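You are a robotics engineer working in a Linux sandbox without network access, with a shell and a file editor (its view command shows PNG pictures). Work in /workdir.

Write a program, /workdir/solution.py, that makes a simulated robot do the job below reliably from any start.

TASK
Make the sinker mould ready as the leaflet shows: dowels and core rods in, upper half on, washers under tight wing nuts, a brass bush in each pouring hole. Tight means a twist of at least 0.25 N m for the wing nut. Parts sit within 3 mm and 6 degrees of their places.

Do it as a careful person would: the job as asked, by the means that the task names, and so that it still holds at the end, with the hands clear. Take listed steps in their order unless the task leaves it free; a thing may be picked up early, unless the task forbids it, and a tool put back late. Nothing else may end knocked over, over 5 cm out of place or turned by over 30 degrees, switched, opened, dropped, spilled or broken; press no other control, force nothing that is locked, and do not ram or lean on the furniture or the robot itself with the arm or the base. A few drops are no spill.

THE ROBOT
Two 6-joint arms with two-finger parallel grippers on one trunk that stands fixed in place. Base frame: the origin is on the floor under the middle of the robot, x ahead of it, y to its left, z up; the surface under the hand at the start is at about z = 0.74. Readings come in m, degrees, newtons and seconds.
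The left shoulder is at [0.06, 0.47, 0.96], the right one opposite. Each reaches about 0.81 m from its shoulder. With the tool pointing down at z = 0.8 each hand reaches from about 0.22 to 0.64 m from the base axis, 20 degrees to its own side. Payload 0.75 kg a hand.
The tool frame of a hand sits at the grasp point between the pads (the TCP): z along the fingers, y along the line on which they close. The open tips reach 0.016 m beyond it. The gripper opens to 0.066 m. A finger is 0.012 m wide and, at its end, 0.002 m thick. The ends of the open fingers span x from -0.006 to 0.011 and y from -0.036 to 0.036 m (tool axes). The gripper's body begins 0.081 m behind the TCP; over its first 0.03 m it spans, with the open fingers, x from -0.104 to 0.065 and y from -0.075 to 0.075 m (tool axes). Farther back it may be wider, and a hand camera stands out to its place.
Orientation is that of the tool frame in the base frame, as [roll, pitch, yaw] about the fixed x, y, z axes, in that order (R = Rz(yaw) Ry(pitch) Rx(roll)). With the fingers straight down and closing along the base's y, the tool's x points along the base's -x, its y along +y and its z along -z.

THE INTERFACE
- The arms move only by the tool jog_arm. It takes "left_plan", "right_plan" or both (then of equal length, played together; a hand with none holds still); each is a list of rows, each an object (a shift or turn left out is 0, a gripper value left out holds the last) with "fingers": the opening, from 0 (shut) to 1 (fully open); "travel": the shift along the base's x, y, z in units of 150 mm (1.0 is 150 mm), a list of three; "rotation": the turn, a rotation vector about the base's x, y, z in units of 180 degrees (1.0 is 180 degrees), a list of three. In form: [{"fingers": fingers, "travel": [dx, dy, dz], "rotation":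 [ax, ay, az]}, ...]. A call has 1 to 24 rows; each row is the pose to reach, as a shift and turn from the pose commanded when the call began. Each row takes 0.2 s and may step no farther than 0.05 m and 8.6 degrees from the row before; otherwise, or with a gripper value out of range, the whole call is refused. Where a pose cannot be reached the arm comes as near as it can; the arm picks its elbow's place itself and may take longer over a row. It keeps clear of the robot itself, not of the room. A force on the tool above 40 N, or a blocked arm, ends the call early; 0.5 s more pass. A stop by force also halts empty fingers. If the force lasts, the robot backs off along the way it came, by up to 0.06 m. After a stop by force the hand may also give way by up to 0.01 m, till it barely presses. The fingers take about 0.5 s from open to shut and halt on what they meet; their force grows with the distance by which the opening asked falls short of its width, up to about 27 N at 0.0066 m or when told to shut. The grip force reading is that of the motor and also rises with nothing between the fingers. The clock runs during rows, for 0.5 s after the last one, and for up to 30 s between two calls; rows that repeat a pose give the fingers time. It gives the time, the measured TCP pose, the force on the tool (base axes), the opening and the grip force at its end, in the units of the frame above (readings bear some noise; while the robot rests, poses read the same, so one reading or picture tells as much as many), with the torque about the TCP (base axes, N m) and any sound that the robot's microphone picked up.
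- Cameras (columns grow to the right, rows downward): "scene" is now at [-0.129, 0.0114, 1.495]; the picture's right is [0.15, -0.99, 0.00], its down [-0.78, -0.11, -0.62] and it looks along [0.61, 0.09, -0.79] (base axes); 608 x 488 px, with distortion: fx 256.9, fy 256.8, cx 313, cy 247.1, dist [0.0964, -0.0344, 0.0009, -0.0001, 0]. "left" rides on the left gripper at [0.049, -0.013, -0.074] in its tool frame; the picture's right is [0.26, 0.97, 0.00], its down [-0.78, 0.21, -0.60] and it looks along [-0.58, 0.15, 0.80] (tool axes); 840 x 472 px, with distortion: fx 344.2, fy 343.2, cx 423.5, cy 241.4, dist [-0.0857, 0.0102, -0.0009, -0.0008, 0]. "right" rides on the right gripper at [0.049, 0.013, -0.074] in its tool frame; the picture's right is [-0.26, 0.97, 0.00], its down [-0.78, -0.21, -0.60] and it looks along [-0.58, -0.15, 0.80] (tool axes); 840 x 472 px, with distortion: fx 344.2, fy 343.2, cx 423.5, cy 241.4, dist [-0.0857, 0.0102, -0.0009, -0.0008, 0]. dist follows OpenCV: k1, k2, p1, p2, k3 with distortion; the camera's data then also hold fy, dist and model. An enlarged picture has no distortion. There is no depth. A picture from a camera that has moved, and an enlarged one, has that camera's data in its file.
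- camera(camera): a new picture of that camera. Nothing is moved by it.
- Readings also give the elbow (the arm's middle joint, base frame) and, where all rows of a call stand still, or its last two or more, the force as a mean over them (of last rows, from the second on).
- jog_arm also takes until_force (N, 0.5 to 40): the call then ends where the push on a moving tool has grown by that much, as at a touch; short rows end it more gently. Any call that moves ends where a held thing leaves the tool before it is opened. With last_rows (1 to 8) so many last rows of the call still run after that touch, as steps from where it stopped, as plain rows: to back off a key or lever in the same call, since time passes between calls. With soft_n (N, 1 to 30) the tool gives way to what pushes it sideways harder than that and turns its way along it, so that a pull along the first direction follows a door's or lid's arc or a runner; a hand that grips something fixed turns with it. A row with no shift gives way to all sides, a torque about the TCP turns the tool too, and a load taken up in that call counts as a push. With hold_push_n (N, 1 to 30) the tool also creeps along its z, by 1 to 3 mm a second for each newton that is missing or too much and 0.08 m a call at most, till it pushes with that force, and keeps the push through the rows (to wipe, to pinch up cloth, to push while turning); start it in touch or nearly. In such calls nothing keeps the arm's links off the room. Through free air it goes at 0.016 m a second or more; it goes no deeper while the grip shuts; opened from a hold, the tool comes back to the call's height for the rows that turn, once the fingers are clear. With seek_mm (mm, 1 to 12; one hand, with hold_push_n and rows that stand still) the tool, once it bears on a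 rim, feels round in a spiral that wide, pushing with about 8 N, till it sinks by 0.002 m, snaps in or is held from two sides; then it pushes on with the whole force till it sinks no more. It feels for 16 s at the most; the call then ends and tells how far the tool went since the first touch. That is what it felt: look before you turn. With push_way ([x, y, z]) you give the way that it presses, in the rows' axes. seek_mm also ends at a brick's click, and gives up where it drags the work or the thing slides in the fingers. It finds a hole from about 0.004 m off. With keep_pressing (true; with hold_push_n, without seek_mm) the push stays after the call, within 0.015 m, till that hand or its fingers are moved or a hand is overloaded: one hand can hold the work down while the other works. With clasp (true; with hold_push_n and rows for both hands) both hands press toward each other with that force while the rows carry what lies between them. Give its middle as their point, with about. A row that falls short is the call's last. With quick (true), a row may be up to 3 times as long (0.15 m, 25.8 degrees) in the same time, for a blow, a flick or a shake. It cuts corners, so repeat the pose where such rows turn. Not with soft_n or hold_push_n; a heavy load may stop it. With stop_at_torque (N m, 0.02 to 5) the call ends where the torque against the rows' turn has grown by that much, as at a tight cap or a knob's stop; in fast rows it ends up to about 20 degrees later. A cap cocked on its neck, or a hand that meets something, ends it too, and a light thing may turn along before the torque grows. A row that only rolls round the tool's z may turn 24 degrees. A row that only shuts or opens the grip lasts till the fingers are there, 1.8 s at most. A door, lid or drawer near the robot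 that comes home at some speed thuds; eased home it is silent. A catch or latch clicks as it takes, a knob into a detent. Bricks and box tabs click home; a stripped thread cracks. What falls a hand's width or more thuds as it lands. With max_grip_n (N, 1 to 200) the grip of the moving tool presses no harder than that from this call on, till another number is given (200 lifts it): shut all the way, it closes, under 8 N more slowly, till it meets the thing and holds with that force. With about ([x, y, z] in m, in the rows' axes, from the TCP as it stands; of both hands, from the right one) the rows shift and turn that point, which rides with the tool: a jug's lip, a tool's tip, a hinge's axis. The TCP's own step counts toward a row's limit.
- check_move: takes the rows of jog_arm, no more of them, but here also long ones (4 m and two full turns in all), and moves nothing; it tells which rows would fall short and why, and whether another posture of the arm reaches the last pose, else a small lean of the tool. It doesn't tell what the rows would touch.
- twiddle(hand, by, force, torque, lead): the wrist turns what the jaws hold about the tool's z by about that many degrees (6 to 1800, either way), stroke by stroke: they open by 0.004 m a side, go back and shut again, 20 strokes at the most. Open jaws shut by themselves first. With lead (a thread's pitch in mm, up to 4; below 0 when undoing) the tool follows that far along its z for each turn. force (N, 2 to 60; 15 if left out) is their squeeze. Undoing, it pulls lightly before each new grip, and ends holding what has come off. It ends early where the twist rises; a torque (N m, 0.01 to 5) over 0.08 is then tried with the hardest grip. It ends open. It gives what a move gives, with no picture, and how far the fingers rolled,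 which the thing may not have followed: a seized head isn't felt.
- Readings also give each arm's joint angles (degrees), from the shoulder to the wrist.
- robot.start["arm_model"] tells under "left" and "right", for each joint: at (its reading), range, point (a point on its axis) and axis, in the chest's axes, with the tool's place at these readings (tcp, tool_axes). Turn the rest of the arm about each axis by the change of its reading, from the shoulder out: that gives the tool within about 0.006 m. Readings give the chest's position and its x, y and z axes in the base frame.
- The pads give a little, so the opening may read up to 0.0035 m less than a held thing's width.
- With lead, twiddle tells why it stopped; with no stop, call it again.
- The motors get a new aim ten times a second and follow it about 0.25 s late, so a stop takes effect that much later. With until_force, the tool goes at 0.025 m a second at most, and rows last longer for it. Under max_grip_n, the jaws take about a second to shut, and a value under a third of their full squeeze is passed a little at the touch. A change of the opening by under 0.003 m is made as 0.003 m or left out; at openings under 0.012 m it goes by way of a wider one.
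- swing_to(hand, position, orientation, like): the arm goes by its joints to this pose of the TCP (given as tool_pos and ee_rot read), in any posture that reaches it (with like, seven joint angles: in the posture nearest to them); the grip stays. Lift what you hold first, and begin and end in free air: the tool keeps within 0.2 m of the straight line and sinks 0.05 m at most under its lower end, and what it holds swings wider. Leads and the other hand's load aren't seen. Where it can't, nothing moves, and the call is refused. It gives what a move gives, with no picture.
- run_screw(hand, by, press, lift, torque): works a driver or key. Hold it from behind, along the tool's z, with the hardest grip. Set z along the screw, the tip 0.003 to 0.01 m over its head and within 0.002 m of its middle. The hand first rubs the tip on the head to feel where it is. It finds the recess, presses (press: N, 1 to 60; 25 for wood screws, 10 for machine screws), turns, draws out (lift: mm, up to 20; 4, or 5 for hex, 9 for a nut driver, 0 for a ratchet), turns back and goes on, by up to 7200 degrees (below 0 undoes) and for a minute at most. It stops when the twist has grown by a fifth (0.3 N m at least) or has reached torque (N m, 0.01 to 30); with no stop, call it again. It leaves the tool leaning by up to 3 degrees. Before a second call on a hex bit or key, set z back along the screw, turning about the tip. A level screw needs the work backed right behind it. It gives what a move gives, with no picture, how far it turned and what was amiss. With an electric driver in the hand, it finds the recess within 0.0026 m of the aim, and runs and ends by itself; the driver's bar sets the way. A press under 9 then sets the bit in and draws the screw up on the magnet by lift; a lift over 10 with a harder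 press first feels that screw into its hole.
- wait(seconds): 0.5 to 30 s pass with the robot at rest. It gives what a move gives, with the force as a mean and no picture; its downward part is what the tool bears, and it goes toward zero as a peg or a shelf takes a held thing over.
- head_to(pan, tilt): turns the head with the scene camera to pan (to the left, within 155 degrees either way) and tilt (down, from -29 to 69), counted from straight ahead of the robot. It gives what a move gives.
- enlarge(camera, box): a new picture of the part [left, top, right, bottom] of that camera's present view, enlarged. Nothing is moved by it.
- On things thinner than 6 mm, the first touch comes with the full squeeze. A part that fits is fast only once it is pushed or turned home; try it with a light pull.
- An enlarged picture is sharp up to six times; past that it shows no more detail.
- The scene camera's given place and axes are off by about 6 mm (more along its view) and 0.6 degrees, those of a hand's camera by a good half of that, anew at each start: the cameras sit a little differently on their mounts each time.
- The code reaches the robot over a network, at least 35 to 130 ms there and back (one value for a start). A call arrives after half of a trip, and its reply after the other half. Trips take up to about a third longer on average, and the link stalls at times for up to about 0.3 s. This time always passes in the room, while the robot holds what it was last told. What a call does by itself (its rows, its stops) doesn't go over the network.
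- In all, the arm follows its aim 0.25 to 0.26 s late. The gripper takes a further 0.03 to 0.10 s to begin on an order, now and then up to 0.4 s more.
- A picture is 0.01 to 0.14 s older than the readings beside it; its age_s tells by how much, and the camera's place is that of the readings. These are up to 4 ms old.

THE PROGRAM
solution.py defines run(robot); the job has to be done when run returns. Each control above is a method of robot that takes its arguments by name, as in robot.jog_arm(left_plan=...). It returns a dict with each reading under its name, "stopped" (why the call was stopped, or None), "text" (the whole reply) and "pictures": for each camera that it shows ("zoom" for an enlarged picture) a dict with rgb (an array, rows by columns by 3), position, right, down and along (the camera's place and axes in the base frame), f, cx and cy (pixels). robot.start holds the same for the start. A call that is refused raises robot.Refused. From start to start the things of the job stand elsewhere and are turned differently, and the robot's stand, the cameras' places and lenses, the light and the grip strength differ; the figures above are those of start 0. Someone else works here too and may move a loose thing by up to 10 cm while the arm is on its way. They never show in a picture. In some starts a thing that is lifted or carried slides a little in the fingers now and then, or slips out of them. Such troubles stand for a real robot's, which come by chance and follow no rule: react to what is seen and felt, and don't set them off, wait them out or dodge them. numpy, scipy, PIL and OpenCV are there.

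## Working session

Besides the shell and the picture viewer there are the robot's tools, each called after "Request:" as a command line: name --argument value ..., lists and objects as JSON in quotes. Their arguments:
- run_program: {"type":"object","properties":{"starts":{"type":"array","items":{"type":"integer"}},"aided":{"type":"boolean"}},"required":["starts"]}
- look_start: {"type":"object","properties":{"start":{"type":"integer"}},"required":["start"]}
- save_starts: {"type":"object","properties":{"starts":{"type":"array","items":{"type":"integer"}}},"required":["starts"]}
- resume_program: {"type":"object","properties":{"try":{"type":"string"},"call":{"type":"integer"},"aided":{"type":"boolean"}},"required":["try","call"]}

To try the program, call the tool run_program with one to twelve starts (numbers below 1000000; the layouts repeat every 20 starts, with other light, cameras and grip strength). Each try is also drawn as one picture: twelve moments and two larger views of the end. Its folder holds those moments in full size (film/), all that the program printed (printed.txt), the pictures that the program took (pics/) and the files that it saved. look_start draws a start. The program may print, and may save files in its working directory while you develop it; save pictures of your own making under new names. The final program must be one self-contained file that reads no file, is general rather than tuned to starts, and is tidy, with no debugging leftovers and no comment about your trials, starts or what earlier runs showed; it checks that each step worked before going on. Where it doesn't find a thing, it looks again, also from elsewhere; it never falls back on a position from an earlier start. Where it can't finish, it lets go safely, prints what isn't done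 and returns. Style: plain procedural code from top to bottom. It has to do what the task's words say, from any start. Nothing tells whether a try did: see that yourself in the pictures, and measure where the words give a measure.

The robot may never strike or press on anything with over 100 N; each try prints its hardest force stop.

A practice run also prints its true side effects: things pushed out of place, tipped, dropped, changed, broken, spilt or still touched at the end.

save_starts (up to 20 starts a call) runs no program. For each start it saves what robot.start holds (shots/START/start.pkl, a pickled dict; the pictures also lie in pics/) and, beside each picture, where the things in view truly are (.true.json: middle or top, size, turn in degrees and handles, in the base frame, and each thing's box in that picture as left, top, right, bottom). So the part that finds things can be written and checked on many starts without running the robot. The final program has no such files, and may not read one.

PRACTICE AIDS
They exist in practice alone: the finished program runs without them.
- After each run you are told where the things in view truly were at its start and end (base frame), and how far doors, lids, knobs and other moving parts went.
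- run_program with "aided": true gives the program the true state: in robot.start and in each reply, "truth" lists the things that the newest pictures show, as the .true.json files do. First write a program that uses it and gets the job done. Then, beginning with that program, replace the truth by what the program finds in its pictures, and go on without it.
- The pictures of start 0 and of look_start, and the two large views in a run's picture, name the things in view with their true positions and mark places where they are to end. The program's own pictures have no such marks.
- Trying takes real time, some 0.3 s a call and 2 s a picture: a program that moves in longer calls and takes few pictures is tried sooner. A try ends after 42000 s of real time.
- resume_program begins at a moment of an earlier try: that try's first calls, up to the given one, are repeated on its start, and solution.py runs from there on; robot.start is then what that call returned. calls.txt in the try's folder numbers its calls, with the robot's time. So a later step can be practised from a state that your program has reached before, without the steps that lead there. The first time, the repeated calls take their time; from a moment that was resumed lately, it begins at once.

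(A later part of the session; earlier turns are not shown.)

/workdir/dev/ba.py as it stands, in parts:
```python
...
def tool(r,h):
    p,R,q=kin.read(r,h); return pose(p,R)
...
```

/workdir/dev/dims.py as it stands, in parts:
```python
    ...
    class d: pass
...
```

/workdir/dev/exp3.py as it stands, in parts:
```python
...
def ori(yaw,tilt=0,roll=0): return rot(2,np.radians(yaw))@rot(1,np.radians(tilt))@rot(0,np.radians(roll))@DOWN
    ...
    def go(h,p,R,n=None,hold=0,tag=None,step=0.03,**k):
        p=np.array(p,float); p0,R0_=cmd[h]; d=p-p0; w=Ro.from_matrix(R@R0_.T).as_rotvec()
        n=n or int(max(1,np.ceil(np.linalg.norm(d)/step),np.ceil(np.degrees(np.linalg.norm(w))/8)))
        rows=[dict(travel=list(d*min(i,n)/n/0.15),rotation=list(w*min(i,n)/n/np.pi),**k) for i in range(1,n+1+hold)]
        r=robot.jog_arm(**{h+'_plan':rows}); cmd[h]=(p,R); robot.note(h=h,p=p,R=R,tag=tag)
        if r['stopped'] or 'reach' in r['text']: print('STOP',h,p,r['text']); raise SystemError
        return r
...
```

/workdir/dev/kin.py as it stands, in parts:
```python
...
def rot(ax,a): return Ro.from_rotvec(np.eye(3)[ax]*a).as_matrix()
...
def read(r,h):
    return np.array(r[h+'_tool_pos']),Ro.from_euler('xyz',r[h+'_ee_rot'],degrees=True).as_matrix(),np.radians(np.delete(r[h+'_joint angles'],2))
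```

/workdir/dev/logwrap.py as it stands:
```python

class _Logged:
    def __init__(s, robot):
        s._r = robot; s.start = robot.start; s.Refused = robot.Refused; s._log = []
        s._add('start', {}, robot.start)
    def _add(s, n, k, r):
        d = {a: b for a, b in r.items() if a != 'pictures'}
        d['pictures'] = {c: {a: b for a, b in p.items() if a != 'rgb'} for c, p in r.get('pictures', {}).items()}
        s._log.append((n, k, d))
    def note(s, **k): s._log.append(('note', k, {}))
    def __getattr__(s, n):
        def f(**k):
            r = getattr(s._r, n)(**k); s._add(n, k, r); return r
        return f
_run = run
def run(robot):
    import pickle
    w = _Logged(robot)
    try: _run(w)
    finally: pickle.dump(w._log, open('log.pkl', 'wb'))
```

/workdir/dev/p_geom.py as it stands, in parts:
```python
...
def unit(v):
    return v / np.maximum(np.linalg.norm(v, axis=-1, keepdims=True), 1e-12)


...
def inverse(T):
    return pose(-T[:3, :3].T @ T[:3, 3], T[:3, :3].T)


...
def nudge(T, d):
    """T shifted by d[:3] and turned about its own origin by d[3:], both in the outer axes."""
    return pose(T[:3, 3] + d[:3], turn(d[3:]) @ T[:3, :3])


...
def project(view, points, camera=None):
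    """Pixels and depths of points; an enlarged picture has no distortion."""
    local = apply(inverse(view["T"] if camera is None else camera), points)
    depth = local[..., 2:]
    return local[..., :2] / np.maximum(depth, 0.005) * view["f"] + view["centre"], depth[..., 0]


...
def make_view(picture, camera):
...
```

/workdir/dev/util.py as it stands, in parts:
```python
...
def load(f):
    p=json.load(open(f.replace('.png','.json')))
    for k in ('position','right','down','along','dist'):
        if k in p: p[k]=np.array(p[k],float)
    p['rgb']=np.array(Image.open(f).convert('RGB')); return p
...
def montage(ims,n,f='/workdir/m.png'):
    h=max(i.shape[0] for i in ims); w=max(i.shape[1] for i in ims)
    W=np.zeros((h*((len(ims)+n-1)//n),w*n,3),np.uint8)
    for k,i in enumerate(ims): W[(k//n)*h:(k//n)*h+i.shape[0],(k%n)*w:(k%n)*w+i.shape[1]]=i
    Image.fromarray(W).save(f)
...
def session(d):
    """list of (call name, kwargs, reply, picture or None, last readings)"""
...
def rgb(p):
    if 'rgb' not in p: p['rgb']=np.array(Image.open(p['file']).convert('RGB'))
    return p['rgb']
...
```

```bash
cd /workdir/dev; time python3 ba.py; cd ..; ls start0/pics runs | head -60; cat start0/pics/000_scene.true.json 2>/dev/null | head -30; ls shots/0 shots/0/pics
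```

```text
scene 0.74 1010 [ -2.36 -10.32 -13.82   0.42  -0.67   0.38] 0.008069819
scene 0.8 644 [-3.38 -3.52 -6.81 -0.4  -0.51  0.66] 0.007901685
scene 0.78 859 [ 1.47 -5.37 -4.51 -0.1  -0.25  0.43] 0.00747292
left 0.75 615 [ 3.08 -6.8  -0.44  0.16  0.36  0.46] 0.02003586
right 0.67 393 [-13.23  -6.8   -0.88   4.89   0.81  -2.01] 0.021570027
right 0.72 462 [-11.56   6.52  -0.34   2.46  -1.98  -2.85] 0.021660008
right 0.75 395 [-12.72  10.24   0.47   2.55  -0.27  -2.48] 0.026741346
right 0.64 420 [-6.68  2.71  1.15  2.48  0.92 -2.  ] 0.020707874
runs:
002_start0
003_start1
003_start11
003_start16
003_start18
003_start2
003_start3
003_start4
003_start5
003_start6
003_start8
005_start23
005_start3
005_start43
005_start63
006_start2
006_start22
007_start2
008_start0
008_start1
008_start10
008_start11
008_start15
008_start18
008_start3
008_start9

start0/pics:
000_left.json
000_left.png
000_right.json
000_right.png
000_scene.json
000_scene.png
shots/0:
pics
start.pkl

shots/0/pics:
000_left.json
000_left.png
000_left.true.json
000_right.json
000_right.png
000_right.true.json
000_scene.json
000_scene.png
000_scene.true.json
real	0m18.154s
user	0m15.106s
sys	0m1.096s
```

View /workdir/m.png

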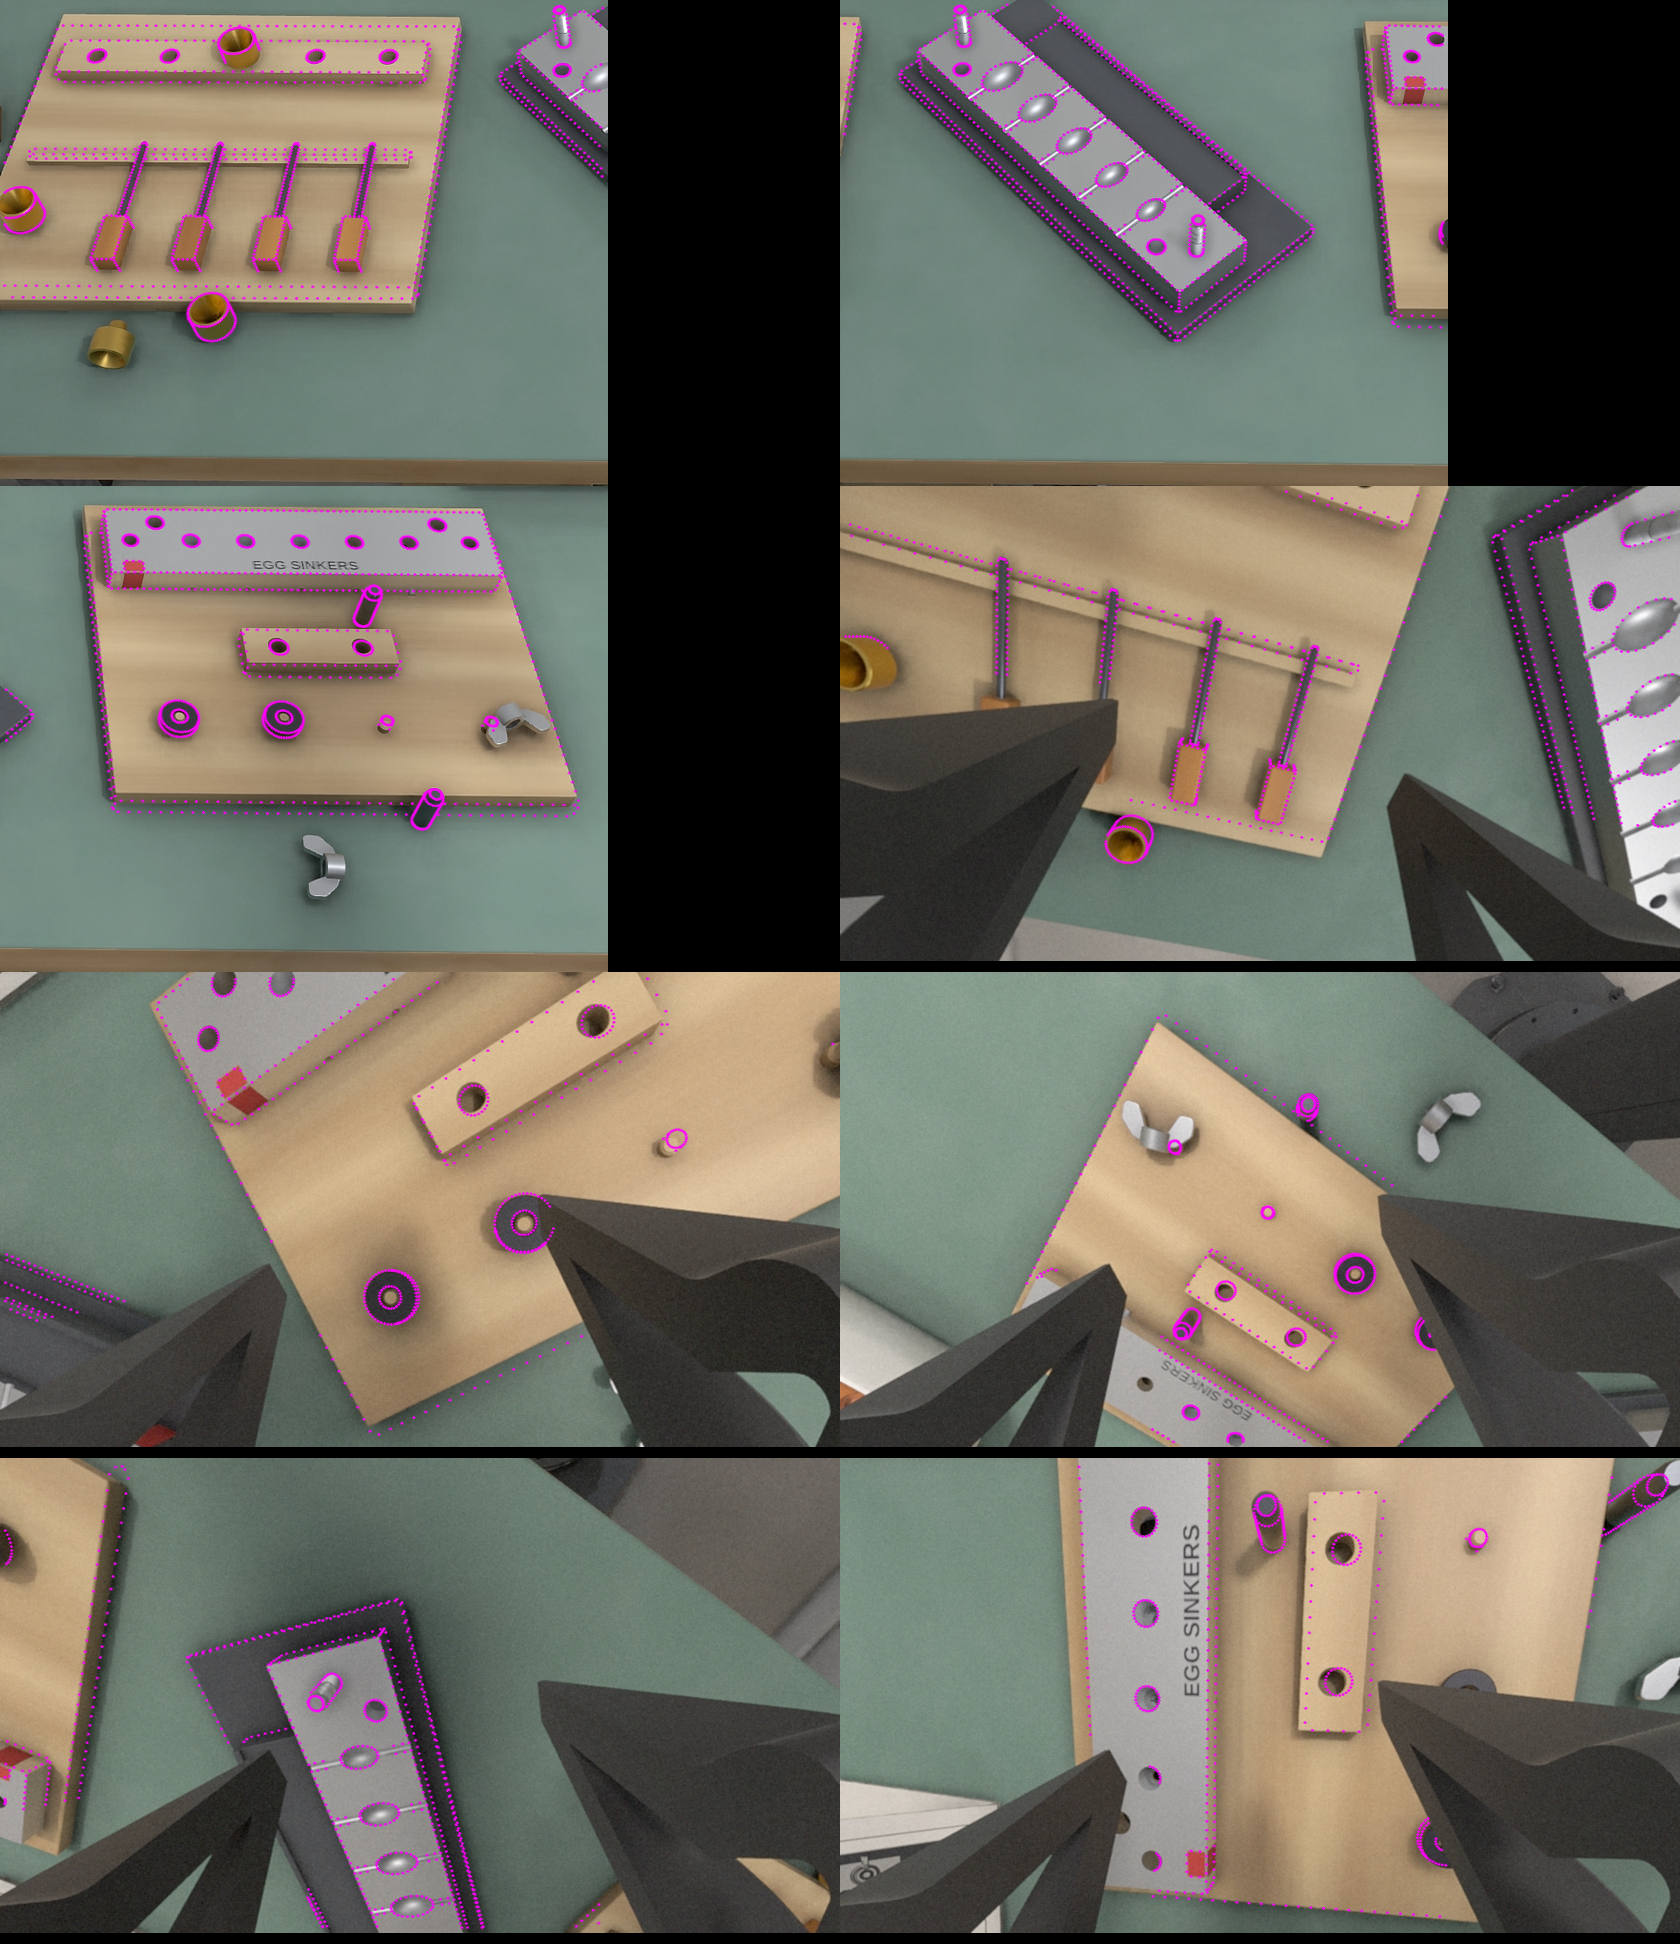

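```bash
cd /workdir; python3 - <<'E'
import json,numpy as np
for s in range(20):
    t=json.load(open(f'shots/{s}/pics/000_scene.true.json'))
    t=t if isinstance(t,list) else t['things']
    b=[x for x in t if 'base' in x['name']][0]; u=[x for x in t if 'upper' in x['name']]
    print(s,b['centre'],b['yaw'],[(x['centre'],x['yaw'],x['tilt']) for x in u])
print(b)
E
cat dev/exp3.py
```

```text
0 [0.445, 0.026, 0.77] 43.0 [([0.505, -0.275, 0.76], -90.0, 0)]
1 [0.5, 0.012, 0.77] -12.0 [([0.562, -0.24, 0.76], -80.0, 0)]
2 [0.462, 0.137, 0.77] 39.0 [([0.555, -0.175, 0.76], -90.0, 0)]
3 [0.529, 0.058, 0.77] -90.0 [([0.605, -0.225, 0.76], -90.0, 0)]
4 [0.52, -0.041, 0.77] 16.0 [([0.604, -0.338, 0.76], -93.0, 0)]
5 [0.567, 0.062, 0.77] 97.0 [([0.601, -0.261, 0.76], 98.0, 0)]
6 [0.483, 0.085, 0.77] 17.0 [([0.555, -0.225, 0.76], -90.0, 0)]
7 [0.508, 0.013, 0.77] 12.0 [([0.555, -0.225, 0.76], -90.0, 0)]
8 [0.384, -0.027, 0.77] -130.0 [([0.505, -0.325, 0.76], -90.0, 0)]
9 [0.431, 0.075, 0.77] 160.0 [([0.505, -0.225, 0.76], -90.0, 0)]
10 [0.442, -0.041, 0.77] 161.0 [([0.56, -0.314, 0.76], -91.0, 0)]
11 [0.527, -0.035, 0.77] -88.0 [([0.555, -0.325, 0.76], -90.0, 0)]
12 [0.449, -0.074, 0.77] -10.0 [([0.561, -0.326, 0.76], -90.0, 0)]
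13 [0.488, -0.031, 0.77] -35.0 [([0.555, -0.325, 0.76], -90.0, 0)]
14 [0.463, -0.018, 0.77] 86.0 [([0.555, -0.325, 0.76], -90.0, 0)]
15 [0.398, 0.07, 0.77] 95.0 [([0.501, -0.226, 0.76], -87.0, 0)]
16 [0.531, 0.017, 0.77] -68.0 [([0.609, -0.284, 0.76], -90.0, 0)]
17 [0.453, -0.012, 0.77] 147.0 [([0.505, -0.275, 0.76], -90.0, 0)]
18 [0.439, -0.023, 0.77] -143.0 [([0.307, -0.422, 0.755], -83.0, 16)]
19 [0.44, -0.01, 0.77] 164.0 [([0.531, -0.392, 0.76], 91.0, 0)]
{'name': 'sinker mould base', 'centre': [0.44, -0.01, 0.77], 'size': [0.26, 0.11, 0.06], 'yaw': 164.0, 'tilt': 0, 'foot_top_z': [0.74, 0.8], 'box': [284, 249, 332, 316]}
DOWN=np.diag([-1.,1,-1])
def ori(yaw,tilt=0,roll=0): return rot(2,np.radians(yaw))@rot(1,np.radians(tilt))@rot(0,np.radians(roll))@DOWN
def run(robot):
    cmd={}
    rng=np.random.default_rng(1)
    def go(h,p,R,n=None,hold=0,tag=None,step=0.03,**k):
        p=np.array(p,float); p0,R0_=cmd[h]; d=p-p0; w=Ro.from_matrix(R@R0_.T).as_rotvec()
        n=n or int(max(1,np.ceil(np.linalg.norm(d)/step),np.ceil(np.degrees(np.linalg.norm(w))/8)))
        rows=[dict(travel=list(d*min(i,n)/n/0.15),rotation=list(w*min(i,n)/n/np.pi),**k) for i in range(1,n+1+hold)]
        r=robot.jog_arm(**{h+'_plan':rows}); cmd[h]=(p,R); robot.note(h=h,p=p,R=R,tag=tag)
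        if r['stopped'] or 'reach' in r['text']: print('STOP',h,p,r['text']); raise SystemError
        return r
    for h in SIDE:
        p=[0.25,-0.47*SIDE[h],1.05]
        r=robot.swing_to(hand=h,position=p,orientation=[180,0,180]); cmd[h]=(np.array(p),DOWN)
    h='left'
    r=go(h,[0.42,0.15,0.87],ori(-20))
    B=np.array(robot.start['truth'][0]['centre']);a=robot.start['truth'][0]['yaw']
    s=B+rot(2,np.radians(a))@[-0.105,0.021,0]
    R=ori(17)
    go(h,[s[0],s[1],0.87],R); r=go(h,[s[0],s[1],0.790],R,step=0.01); robot.camera(camera=h)
    r=go(h,*cmd[h],fingers=0.2,hold=3);print(r['left_opening'],r['left_tool_pos']); robot.camera(camera=h)
    for i in range(13):
        r=go(h,cmd[h][0]+[-0.003,0.01,0],R,n=2);print(r['left_tool_pos'],r['left_wrist_force'],r['left_opening'])
    go(h,*cmd[h],fingers=1,hold=3); go(h,cmd[h][0]+[0,0,0.1],R)
```

```bash
cd /workdir/dev; python3 - <<'E'
s=open('exp3.py').read()
i=s.index("    s=B+rot")
s=s[:i]+'''    A=rot(2,np.radians(a)); s=B+A@[0.145,0.0,0]
    R=ori(a-90)
    go(h,[s[0],s[1],0.87],R,fingers=0.3,hold=3); r=go(h,[s[0],s[1],0.781],R,step=0.01); robot.camera(camera=h); print(r['left_tool_pos'],r['left_wrist_force'])
    for i in range(12):
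        r=go(h,cmd[h][0]+A@[-0.01,0,0],R,n=2);print(r['left_tool_pos'],r['left_wrist_force'],r['left_opening'])
    go(h,cmd[h][0]+A@[0.02,0,0],R); go(h,cmd[h][0]+[0,0,0.1],R)
'''
open('exp5.py','w').write(s)
E
cat kin.py exp5.py logwrap.py > ../solution.py
```

```text
(no output)
```

Request:
run_program --starts '[2]' --aided true

```text
start 2: the program crashed; ended at 24 s after 17 calls; force stops 1, the hardest at 40 N; side effects: none; picture: runs/009_start2/film.png
truly, at the start (base frame, m): sinker mould base middle [0.462, 0.137, 0.77], turned 39.0 degrees; core rod middle [0.521, 0.541, 0.758], turned 91.0 degrees; brass sprue bush middle [0.435, 0.594, 0.751], turned -56.0 degrees; core rod middle [0.448, 0.463, 0.758], turned -90.0 degrees; brass sprue bush middle [0.521, 0.498, 0.763], turned -88.0 degrees; core rod middle [0.448, 0.417, 0.758], turned -90.0 degrees; brass sprue bush middle [0.559, 0.418, 0.765], turned -90.0 degrees; core rod middle [0.449, 0.371, 0.758], turned -90.0 degrees; brass sprue bush middle [0.527, 0.331, 0.763], turned 7.0 degrees; core rod middle [0.449, 0.325, 0.758], turned -90.0 degrees; brass sprue bush middle [0.6, 0.542, 0.763], turned -67.0 degrees; upper mould half middle [0.555, -0.175, 0.76], turned -90.0 degrees; steel dowel middle [0.368, -0.205, 0.755], turned -1.0 degrees; thick washer middle [0.425, -0.085, 0.761], turned -90.0 degrees; steel dowel middle [0.492, -0.115, 0.767], turned 84.0 degrees; thick washer middle [0.425, -0.145, 0.761], turned -90.0 degrees
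truly, at the end (base frame, m): sinker mould base middle [0.444, 0.131, 0.77], turned 43.0 degrees; core rod middle [0.521, 0.541, 0.758], turned 91.0 degrees; brass sprue bush middle [0.435, 0.594, 0.751], turned -56.0 degrees; core rod middle [0.448, 0.463, 0.758], turned -90.0 degrees; brass sprue bush middle [0.521, 0.498, 0.763], turned -88.0 degrees; core rod middle [0.448, 0.417, 0.758], turned -90.0 degrees; brass sprue bush middle [0.559, 0.418, 0.765], turned -90.0 degrees; core rod middle [0.449, 0.371, 0.758], turned -90.0 degrees; brass sprue bush middle [0.527, 0.331, 0.763], turned 7.0 degrees; core rod middle [0.449, 0.325, 0.758], turned -90.0 degrees; brass sprue bush middle [0.6, 0.542, 0.763], turned -67.0 degrees; upper mould half middle [0.555, -0.175, 0.76], turned -90.0 degrees; steel dowel middle [0.368, -0.205, 0.755], turned -1.0 degrees; thick washer middle [0.425, -0.085, 0.761], turned -90.0 degrees; steel dowel middle [0.492, -0.115, 0.767], turned 84.0 degrees; thick washer middle [0.425, -0.145, 0.761], turned -90.0 degrees
[0.5719, 0.2288, 0.778] [3.4, -2.4, 3.1]
[0.5705, 0.2297, 0.7741] [24.0, -7.5, 3.4] 0.0181
[0.5699, 0.2303, 0.7751] [31.1, -7.6, 1.3] 0.017
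[0.5675, 0.2313, 0.7763] [32.5, -2.6, 1.9] 0.0162
[0.563, 0.2314, 0.7778] [32.6, 0.2, 3.6] 0.0154
[0.5588, 0.2305, 0.7799] [34.0, 3.6, 4.9] 0.0149
[0.5548, 0.2258, 0.7811] [30.5, 4.9, 6.6] 0.0149
[0.5506, 0.2251, 0.7821] [33.5, 4.7, 4.9] 0.0146
[0.5484, 0.2252, 0.7822] [33.6, 8.6, 6.3] 0.0149
[0.5458, 0.2254, 0.7825] [36.4, 9.2, 5.9] 0.0146
[0.5421, 0.2261, 0.7834] [36.3, 9.7, 5.7] 0.0151
STOP left [0.48920011 0.15902621 0.781     ] time: 23.5
left_tool_pos: [0.5421, 0.2263, 0.7839]
left_ee_rot: [177.2, 0.8, 135.3]
left_wrist_force: [-1.1, 1.5, -1.3]
left_moment: [0.17, 0.03, 0.09]
left_opening: 0.0192
left_finger_force: 0.0
left_joint angles: [27.7, 48.6, 0.0, 67.1, -2.7, 62.7, -15.8]
left_elbow: [0.294, 0.3467, 1.1141]
right_tool_pos: [0.2496, -0.4697, 1.0462]
right_ee_rot: [179.8, -0.9, 180.0]
right_wrist_force: [-0.4, 0.5, 1.0]
right_moment: [-0.11, 0.06, -0.04]
right_opening: 0.0659
right_finger_force: 0.0
right_joint angles: [-0.1, -31.7, 0.0, 121.8, 0.2, 90.8, -0.1]
right_elbow: [-0.047, -0.4699, 1.2471]
left joints allow a turn about the tool's z of: [160.0, -190.0]
chest position: [-0.0, -0.0001, 0.9601]
chest axes: [[1.0, -0.0001, -0.0001], [0.0001, 1.0, 0.0], [0.0001, 0.0, 1.0]]
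head pan, tilt: [15.5, 54.4]
stops so far: 1, the hardest at 40 N
stopped in row 2 (left hand): the force on the tool passed its limit at 40 N (the readings are from after the stop); the commanded pose is now the measured one
Traceback (most recent call last):
  File "solution.py", line 69, in run
    try: _run(w)
         ~~~~^^^
  File "solution.py", line 49, in run
    r=go(h,cmd[h][0]+A@[-0.01,0,0],R,n=2);print(r['left_tool_pos'],r['left_wrist_force'],r['left_opening'])
  File "solution.py", line 37, in go
    if r['stopped'] or 'reach' in r['text']: print('STOP',h,p,r['text']); raise SystemError
                                                                          ^^^^^^^^^^^^^^^^^
SystemError
```

```bash
cd /workdir/dev; python3 - <<'E'
s=open('exp3.py').read()
i=s.index("    s=B+rot")
s=s[:i]+'''    A=rot(2,np.radians(a)); s=B+A@[-0.105,0.066,0]
    R=ori(a-90)
    go(h,[s[0],s[1],0.87],R,fingers=0.0,hold=3); r=go(h,[s[0],s[1],0.781],R,step=0.01); robot.camera(camera=h); print(r['left_tool_pos'],r['left_wrist_force'])
    p0=np.array(r['left_tool_pos']); c=(B+A@[0.06,0,0])*[1,1,0]; lead=np.zeros(3)
    for i in range(24):
        want=c+rot(2,np.radians(2.5*(i+1)))@(p0-c)
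        r=go(h,want+lead,R,n=2);print(want.round(4),r['left_tool_pos'],r['left_wrist_force'],r['left_opening'])
        lead+=0.5*(want-r['left_tool_pos'])
    go(h,np.array(r['left_tool_pos'])+[-0.02,0,0],R); go(h,cmd[h][0]+[0,0,0.1],R)
'''
open('exp5.py','w').write(s)
E
cat kin.py exp5.py logwrap.py > ../solution.py
```

```text
(no output)
```

Request:
run_program --starts '[2]' --aided true

```text
start 2: the program crashed; ended at 17 s after 11 calls; force stops 1, the hardest at 40 N; side effects: mould base is still touched; picture: runs/010_start2/film.png
truly, at the start (base frame, m): sinker mould base middle [0.462, 0.137, 0.77], turned 39.0 degrees; core rod middle [0.521, 0.541, 0.758], turned 91.0 degrees; brass sprue bush middle [0.435, 0.594, 0.751], turned -56.0 degrees; core rod middle [0.448, 0.463, 0.758], turned -90.0 degrees; brass sprue bush middle [0.521, 0.498, 0.763], turned -88.0 degrees; core rod middle [0.448, 0.417, 0.758], turned -90.0 degrees; brass sprue bush middle [0.559, 0.418, 0.765], turned -90.0 degrees; core rod middle [0.449, 0.371, 0.758], turned -90.0 degrees; brass sprue bush middle [0.527, 0.331, 0.763], turned 7.0 degrees; core rod middle [0.449, 0.325, 0.758], turned -90.0 degrees; brass sprue bush middle [0.6, 0.542, 0.763], turned -67.0 degrees; upper mould half middle [0.555, -0.175, 0.76], turned -90.0 degrees; steel dowel middle [0.368, -0.205, 0.755], turned -1.0 degrees; thick washer middle [0.425, -0.085, 0.761], turned -90.0 degrees; steel dowel middle [0.492, -0.115, 0.767], turned 84.0 degrees; thick washer middle [0.425, -0.145, 0.761], turned -90.0 degrees
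truly, at the end (base frame, m): sinker mould base middle [0.465, 0.132, 0.77], turned 43.0 degrees; brass sprue bush middle [0.435, 0.594, 0.751], turned -56.0 degrees; core rod middle [0.448, 0.463, 0.758], turned -90.0 degrees; core rod middle [0.448, 0.417, 0.758], turned -90.0 degrees; core rod middle [0.449, 0.371, 0.758], turned -90.0 degrees; core rod middle [0.449, 0.325, 0.758], turned -90.0 degrees; upper mould half middle [0.555, -0.175, 0.76], turned -90.0 degrees; steel dowel middle [0.368, -0.205, 0.755], turned -1.0 degrees; thick washer middle [0.425, -0.085, 0.761], turned -90.0 degrees; steel dowel middle [0.492, -0.115, 0.767], turned 84.0 degrees; thick washer middle [0.425, -0.145, 0.761], turned -90.0 degrees; wing nut middle [0.367, -0.268, 0.748], turned -114.0 degrees; wing nut middle [0.334, -0.151, 0.748], turned -151.0 degrees; mould nut board middle [0.49, -0.175, 0.751], turned -90.0 degrees; mould rod board middle [0.494, 0.417, 0.751], turned -90.0 degrees; sinker mould leaflet middle [0.755, 0.115, 0.873], turned -86.0 degrees
[0.3381, 0.1232, 0.78] [1.8, -2.4, 3.4]
[0.3405 0.1158 0.78  ] [0.3379, 0.1208, 0.7758] [-5.9, 8.1, 1.2] 0.0
[0.3432 0.1085 0.78  ] [0.3423, 0.1115, 0.7786] [-6.3, 9.4, 1.9] 0.0
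[0.3463 0.1014 0.78  ] [0.3442, 0.1082, 0.7785] [-13.9, 21.0, 10.6] 0.0
[0.3496 0.0944 0.78  ] [0.3473, 0.1008, 0.78] [-15.6, 21.7, 15.7] 0.0
STOP left [0.35729492 0.07691212 0.78355   ] time: 17.0
left_tool_pos: [0.3475, 0.0928, 0.7808]
left_ee_rot: [179.8, -2.5, 129.7]
left_wrist_force: [0.6, -4.2, 3.6]
left_moment: [0.25, 0.11, -0.01]
left_opening: 0.0
left_finger_force: 0.1
left_joint angles: [52.7, 39.7, 0.0, 85.3, -0.1, 57.5, 2.4]
left_elbow: [0.2041, 0.2809, 1.1531]
right_tool_pos: [0.2498, -0.4696, 1.0462]
right_ee_rot: [179.8, -1.0, 180.0]
right_wrist_force: [-0.9, -0.3, 0.4]
right_moment: [-0.09, 0.0, 0.01]
right_opening: 0.0659
right_finger_force: 0.1
right_joint angles: [-0.1, -31.6, 0.0, 121.8, 0.2, 90.9, -0.1]
right_elbow: [-0.0471, -0.47, 1.2469]
left joints allow a turn about the tool's z of: [170.0, -170.0]
chest position: [-0.0001, 0.0, 0.9601]
chest axes: [[1.0, -0.0001, 0.0001], [0.0001, 1.0, 0.0], [-0.0001, 0.0, 1.0]]
head pan, tilt: [15.5, 54.4]
stops so far: 1, the hardest at 40 N
stopped in row 2 (left hand): the force on the tool passed its limit at 40 N (the readings are from after the stop); the commanded pose is now the measured one
Traceback (most recent call last):
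  File "solution.py", line 72, in run
    try: _run(w)
         ~~~~^^^
  File "solution.py", line 51, in run
    r=go(h,want+lead,R,n=2);print(want.round(4),r['left_tool_pos'],r['left_wrist_force'],r['left_opening'])
  File "solution.py", line 37, in go
    if r['stopped'] or 'reach' in r['text']: print('STOP',h,p,r['text']); raise SystemError
                                                                          ^^^^^^^^^^^^^^^^^
SystemError
```

```bash
cd /workdir/dev; python3 - <<'E'
from util import *
ims=[]
for s in (9,):
    P,L=session(f'../data/s{s}')
    for h in ('left','right'):
        Q=[p for p in P if p['cam']==h and p['zoom']][-3:]
        for p in (Q[2],Q[0],Q[1]):
            print(p['read'][h+'_opening'],p['f'],p['cx'],p['cy'],rgb(p).shape)
            ims.append((255*(rgb(p)/255)**.45).astype(np.uint8))
montage([ims[i] for i in (0,3,1,4,2,5)],2)
E
```

```text
0.0659 429.8 423.9 341.5 (475, 840, 3)
0.0331 429.8 423.9 341.5 (475, 840, 3)
0.0101 429.8 423.9 341.5 (475, 840, 3)
0.0659 429.8 423.9 341.5 (475, 840, 3)
0.0331 429.8 423.9 341.5 (475, 840, 3)
0.0101 429.8 423.9 341.5 (475, 840, 3)
```

View /workdir/m.png

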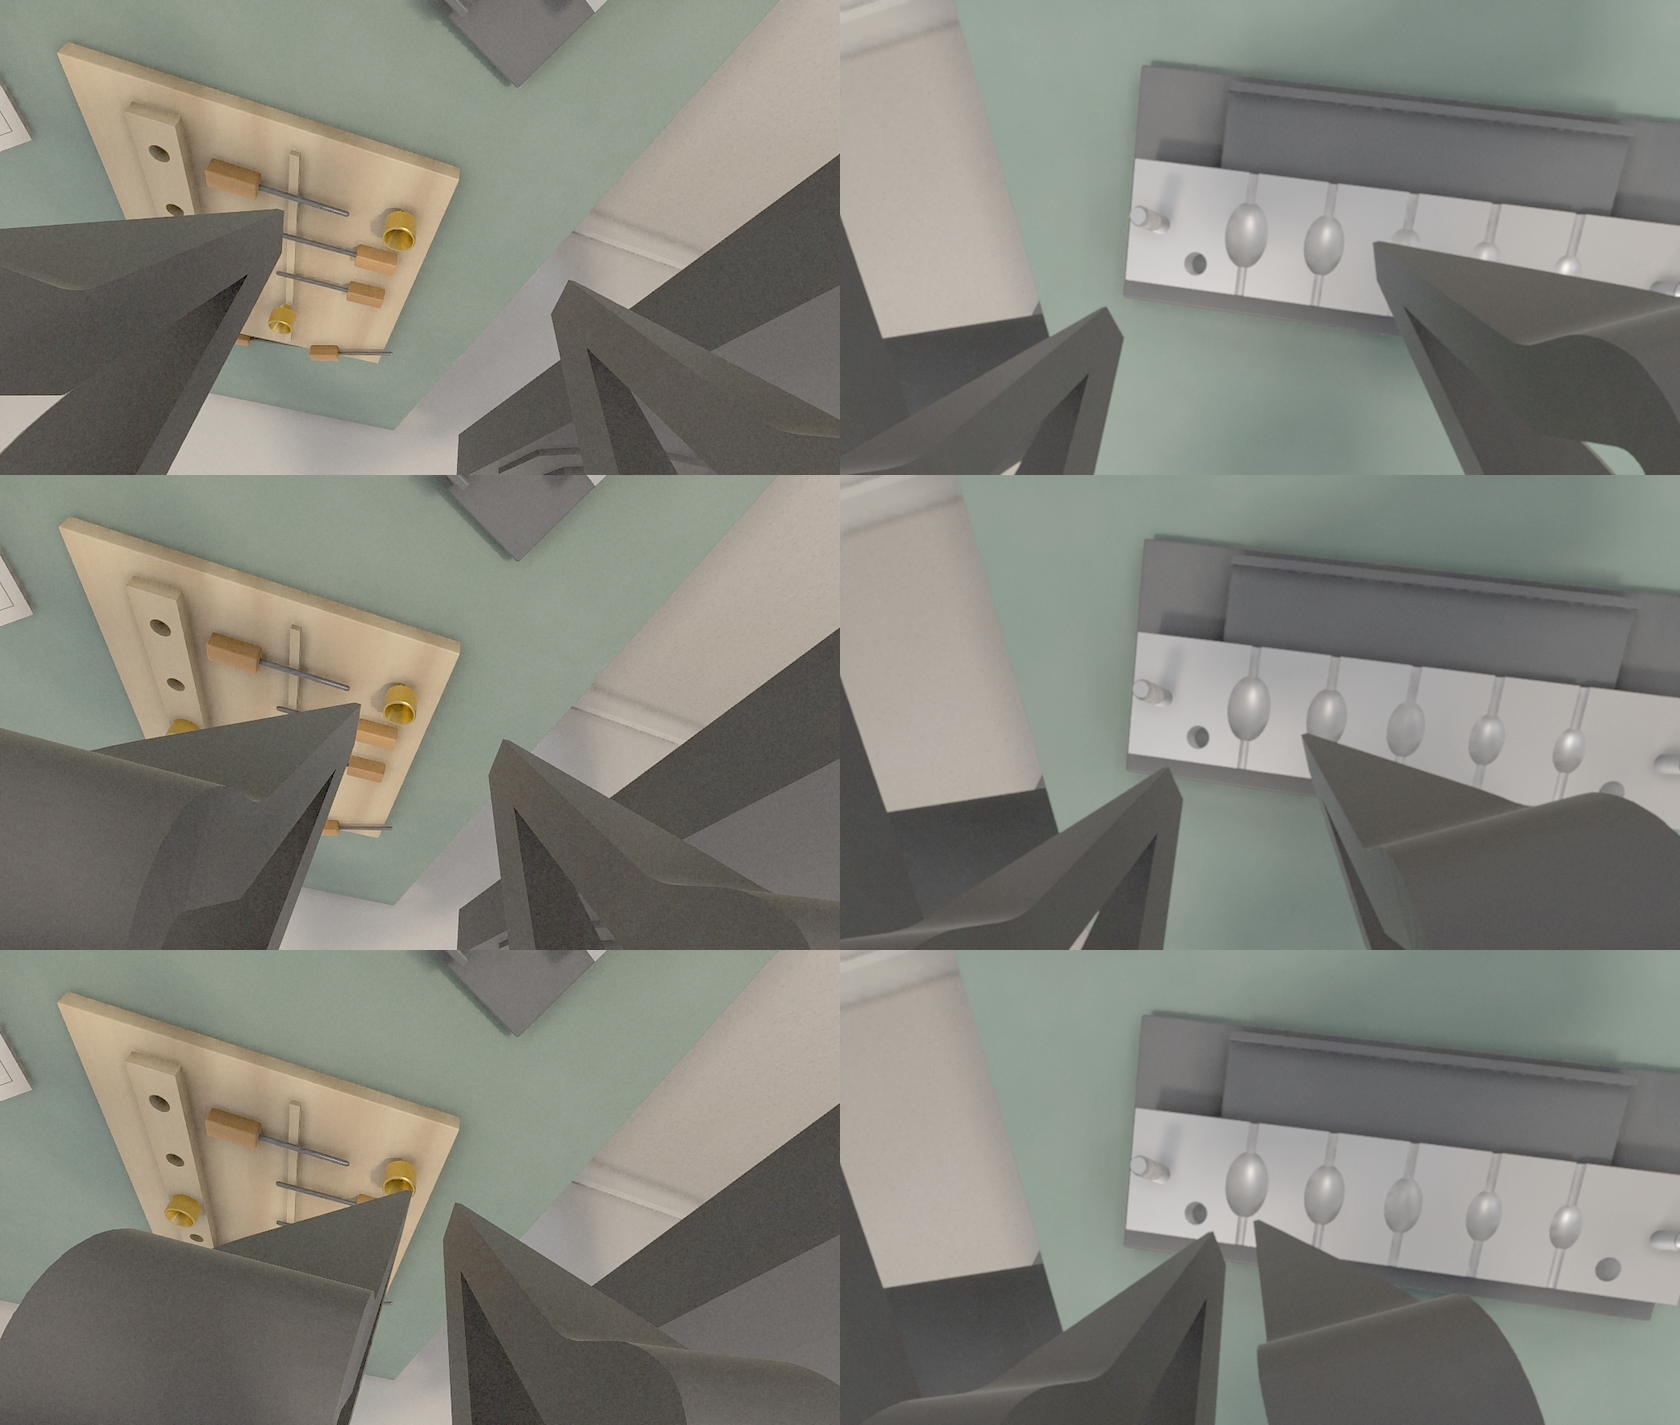

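```bash
cd /workdir/dev; cat > tri.py <<'E'
from ba import *
from scipy.optimize import least_squares
P,L=session('../data/s9')
V={}
for h in ('left','right'):
    Q=[p for p in P if p['cam']==h and p['zoom']][-3:]
    for k,p in enumerate((Q[2],Q[0],Q[1])):
        rgb(p); v=make_view(p,h); v['T']=inverse(tool(p['read'],h))@v['T']; v['o']=p['read'][h+'_opening']; V[h,k]=v
print(V['left',0]['T'],V['right',0]['T'])
off=lambda h,k,u,v:(u-(840 if h=='right' else 0),v-475*k)
pts={'A':[('left',0,1,570,281),('left',1,1,504,740),('left',2,1,456,1203),('left',0,-1,283,210),('left',1,-1,359,704),('left',2,-1,411,1191),('right',0,-1,1106,307),('right',1,-1,1169,768),('right',2,-1,1214,1233),('right',0,1,1375,243),('right',1,1,1303,735),('right',2,1,1255,1221)],
'B':[('left',0,1,553,315),('left',1,1,489,775),('left',2,1,443,1240),('left',0,-1,281,253),('right',0,-1,1123,338),('right',1,-1,1182,799),('right',2,-1,1225,1265),('right',0,1,1377,281)],
'hole':[('left',0,1,588,348),('left',1,1,513,808),('left',2,1,461,1272),('left',0,-1,247,275),('left',1,-1,335,768),('right',0,-1,1088,374),('right',1,-1,1157,833),('right',2,-1,1205,1300),('right',0,1,1406,307)],
'K':[('left',2,-1,372,1293),('right',2,1,1260,1346),('right',1,1,1380,848),('left',1,-1,220,788)],
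'K2':[('left',2,-1,140,1230),('right',2,1,1462,1294),('right',1,1,1600,793)],
'N':[('left',0,-1,80,289),('right',0,1,1525,344),('left',1,-1,255,799)]}
lines={'ridge':[('left',0,1,840,408),('left',1,1,775,893),('left',0,-1,0,229),('left',1,-1,90,749),('left',2,-1,217,1244),('right',0,1,1680,295),('right',1,1,1530,803),('right',2,1,1392,1307),('right',0,-1,840,447),('right',1,-1,930,905),('right',2,-1,1075,1320)],
'minus':[('left',0,1,590,474),('left',1,1,516,949),('left',2,1,452,1424),('left',0,-1,167,474),('left',1,-1,278,949),('right',0,-1,1091,474),('right',1,-1,1162,949),('right',2,-1,1214,1424),('right',0,1,1465,474),('right',1,1,1373,949)],
'plus':[('left',0,1,700,420),('left',1,1,620,872),('left',2,1,565,1345),('left',0,-1,110,295),('right',0,1,1500,345),('right',0,-1,1000,405),('right',2,1,1270,1344)]}
names=list(pts); ln=list(lines)
def res(x):
    cam={'left':x[:6],'right':x[6:12]}; r=[x[:12]/np.tile([3,3,3,.3,.3,.3],2)]
    def pr(h,k,s,X):
        v=V[h,k]; return project(v,np.array([X[0],s*(X[1]+v['o']*500),X[2]])*MM,nudge(v['T'],cam[h]*np.repeat([MM,DEG],3)))[0]
    for i,n in enumerate(names):
        for h,k,s,u,w in pts[n]: r.append((pr(h,k,s,x[12+3*i:15+3*i])-off(h,k,u,w))/(1 if i<3 else 6))
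    for i,n in enumerate(ln):
        E=np.r_[x[12+3*len(names)+2*i:][:2],-30]; A=x[15:18] if n=='minus' else x[12:15]
        for h,k,s,u,w in lines[n]:
            a,b=pr(h,k,s,A),pr(h,k,s,E); d=unit(b-a); e=np.array(off(h,k,u,w))-a; r.append([(d[0]*e[1]-d[1]*e[0])/(6 if n=='plus' else 2)])
    return np.concatenate(r)
x0=np.r_[np.zeros(12),9,0,16,-3,0,16,3,0,5,25,0,-35,25,25,-35,20,10,-30,20,20,-15,0,20,0]
o=least_squares(res,x0,loss='soft_l1'); x=o.x; print(x[:12]); 
for i,n in enumerate(names): print(n,x[12+3*i:15+3*i])
print(ln,x[12+3*len(names):]); print(o.fun[12:].round(1))
E
python3 tri.py
```

```text
[[ 0.26 -0.78 -0.57  0.05]
 [ 0.97  0.21  0.15 -0.01]
 [ 0.   -0.59  0.8  -0.07]
 [ 0.    0.    0.    1.  ]] [[-0.26 -0.77 -0.58  0.05]
 [ 0.97 -0.21 -0.15  0.01]
 [-0.   -0.6   0.8  -0.07]
 [ 0.    0.    0.    1.  ]]
[-3.13 -0.18  0.78 -0.27 -0.28  0.36  3.13  6.24 -0.78  0.17  0.26 -0.13]
A [ 6.74  0.23 17.08]
B [-2.32 -0.3  15.64]
hole [ 0.43  2.03 -0.81]
K [ 24.64   6.54 -44.87]
K2 [ 23.68  25.83 -41.94]
N [ 16.98   6.76 -35.98]
['ridge', 'minus', 'plus'] [ 18.57  18.13 -18.55   4.5   14.16   5.29]
[-0.6 -1.3  0.6  0.6  0.1 -0.5  0.1  0.9  1.4  2.  -0.2  0.5 -0.1 -0.6 -0.8 -0.6 -1.6 -1.5 -0.3 -0.   0.7  0.5  0.   0.5 -0.4 -1.2  0.9  1.   0.1 -1.   0.3 -0.5 -0.6 -0.1  0.8  1.1  0.5  0.3  0.8
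  0.2 -1.   0.1  1.9  1.2  0.  -1.2 -0.6 -0.4  0.   2.5 -0.  -0.4 -0.2  1.8  0.6 -1.  -0.5 -0.5 -0.4 -0.8 -0.5  0.2  0.6  0.3  0.5  0.2 -0.7 -0.3 -0.1  0.1 -0.7  0.3 -0.1 -0.2 -0.2 -0.2 -0.1  0.4
 -0.7  2.6 -3.8 -0.   1.4  0.9 -4.2  3.8  0.3  1.7  0.3 -1.1 -2.5  0.1 -2.   0.1 -0.  -0.1 -0.3  0.8 -2.9  3.9  0.3 -1.9  0.3 -0.  -0.4  0.4]
```

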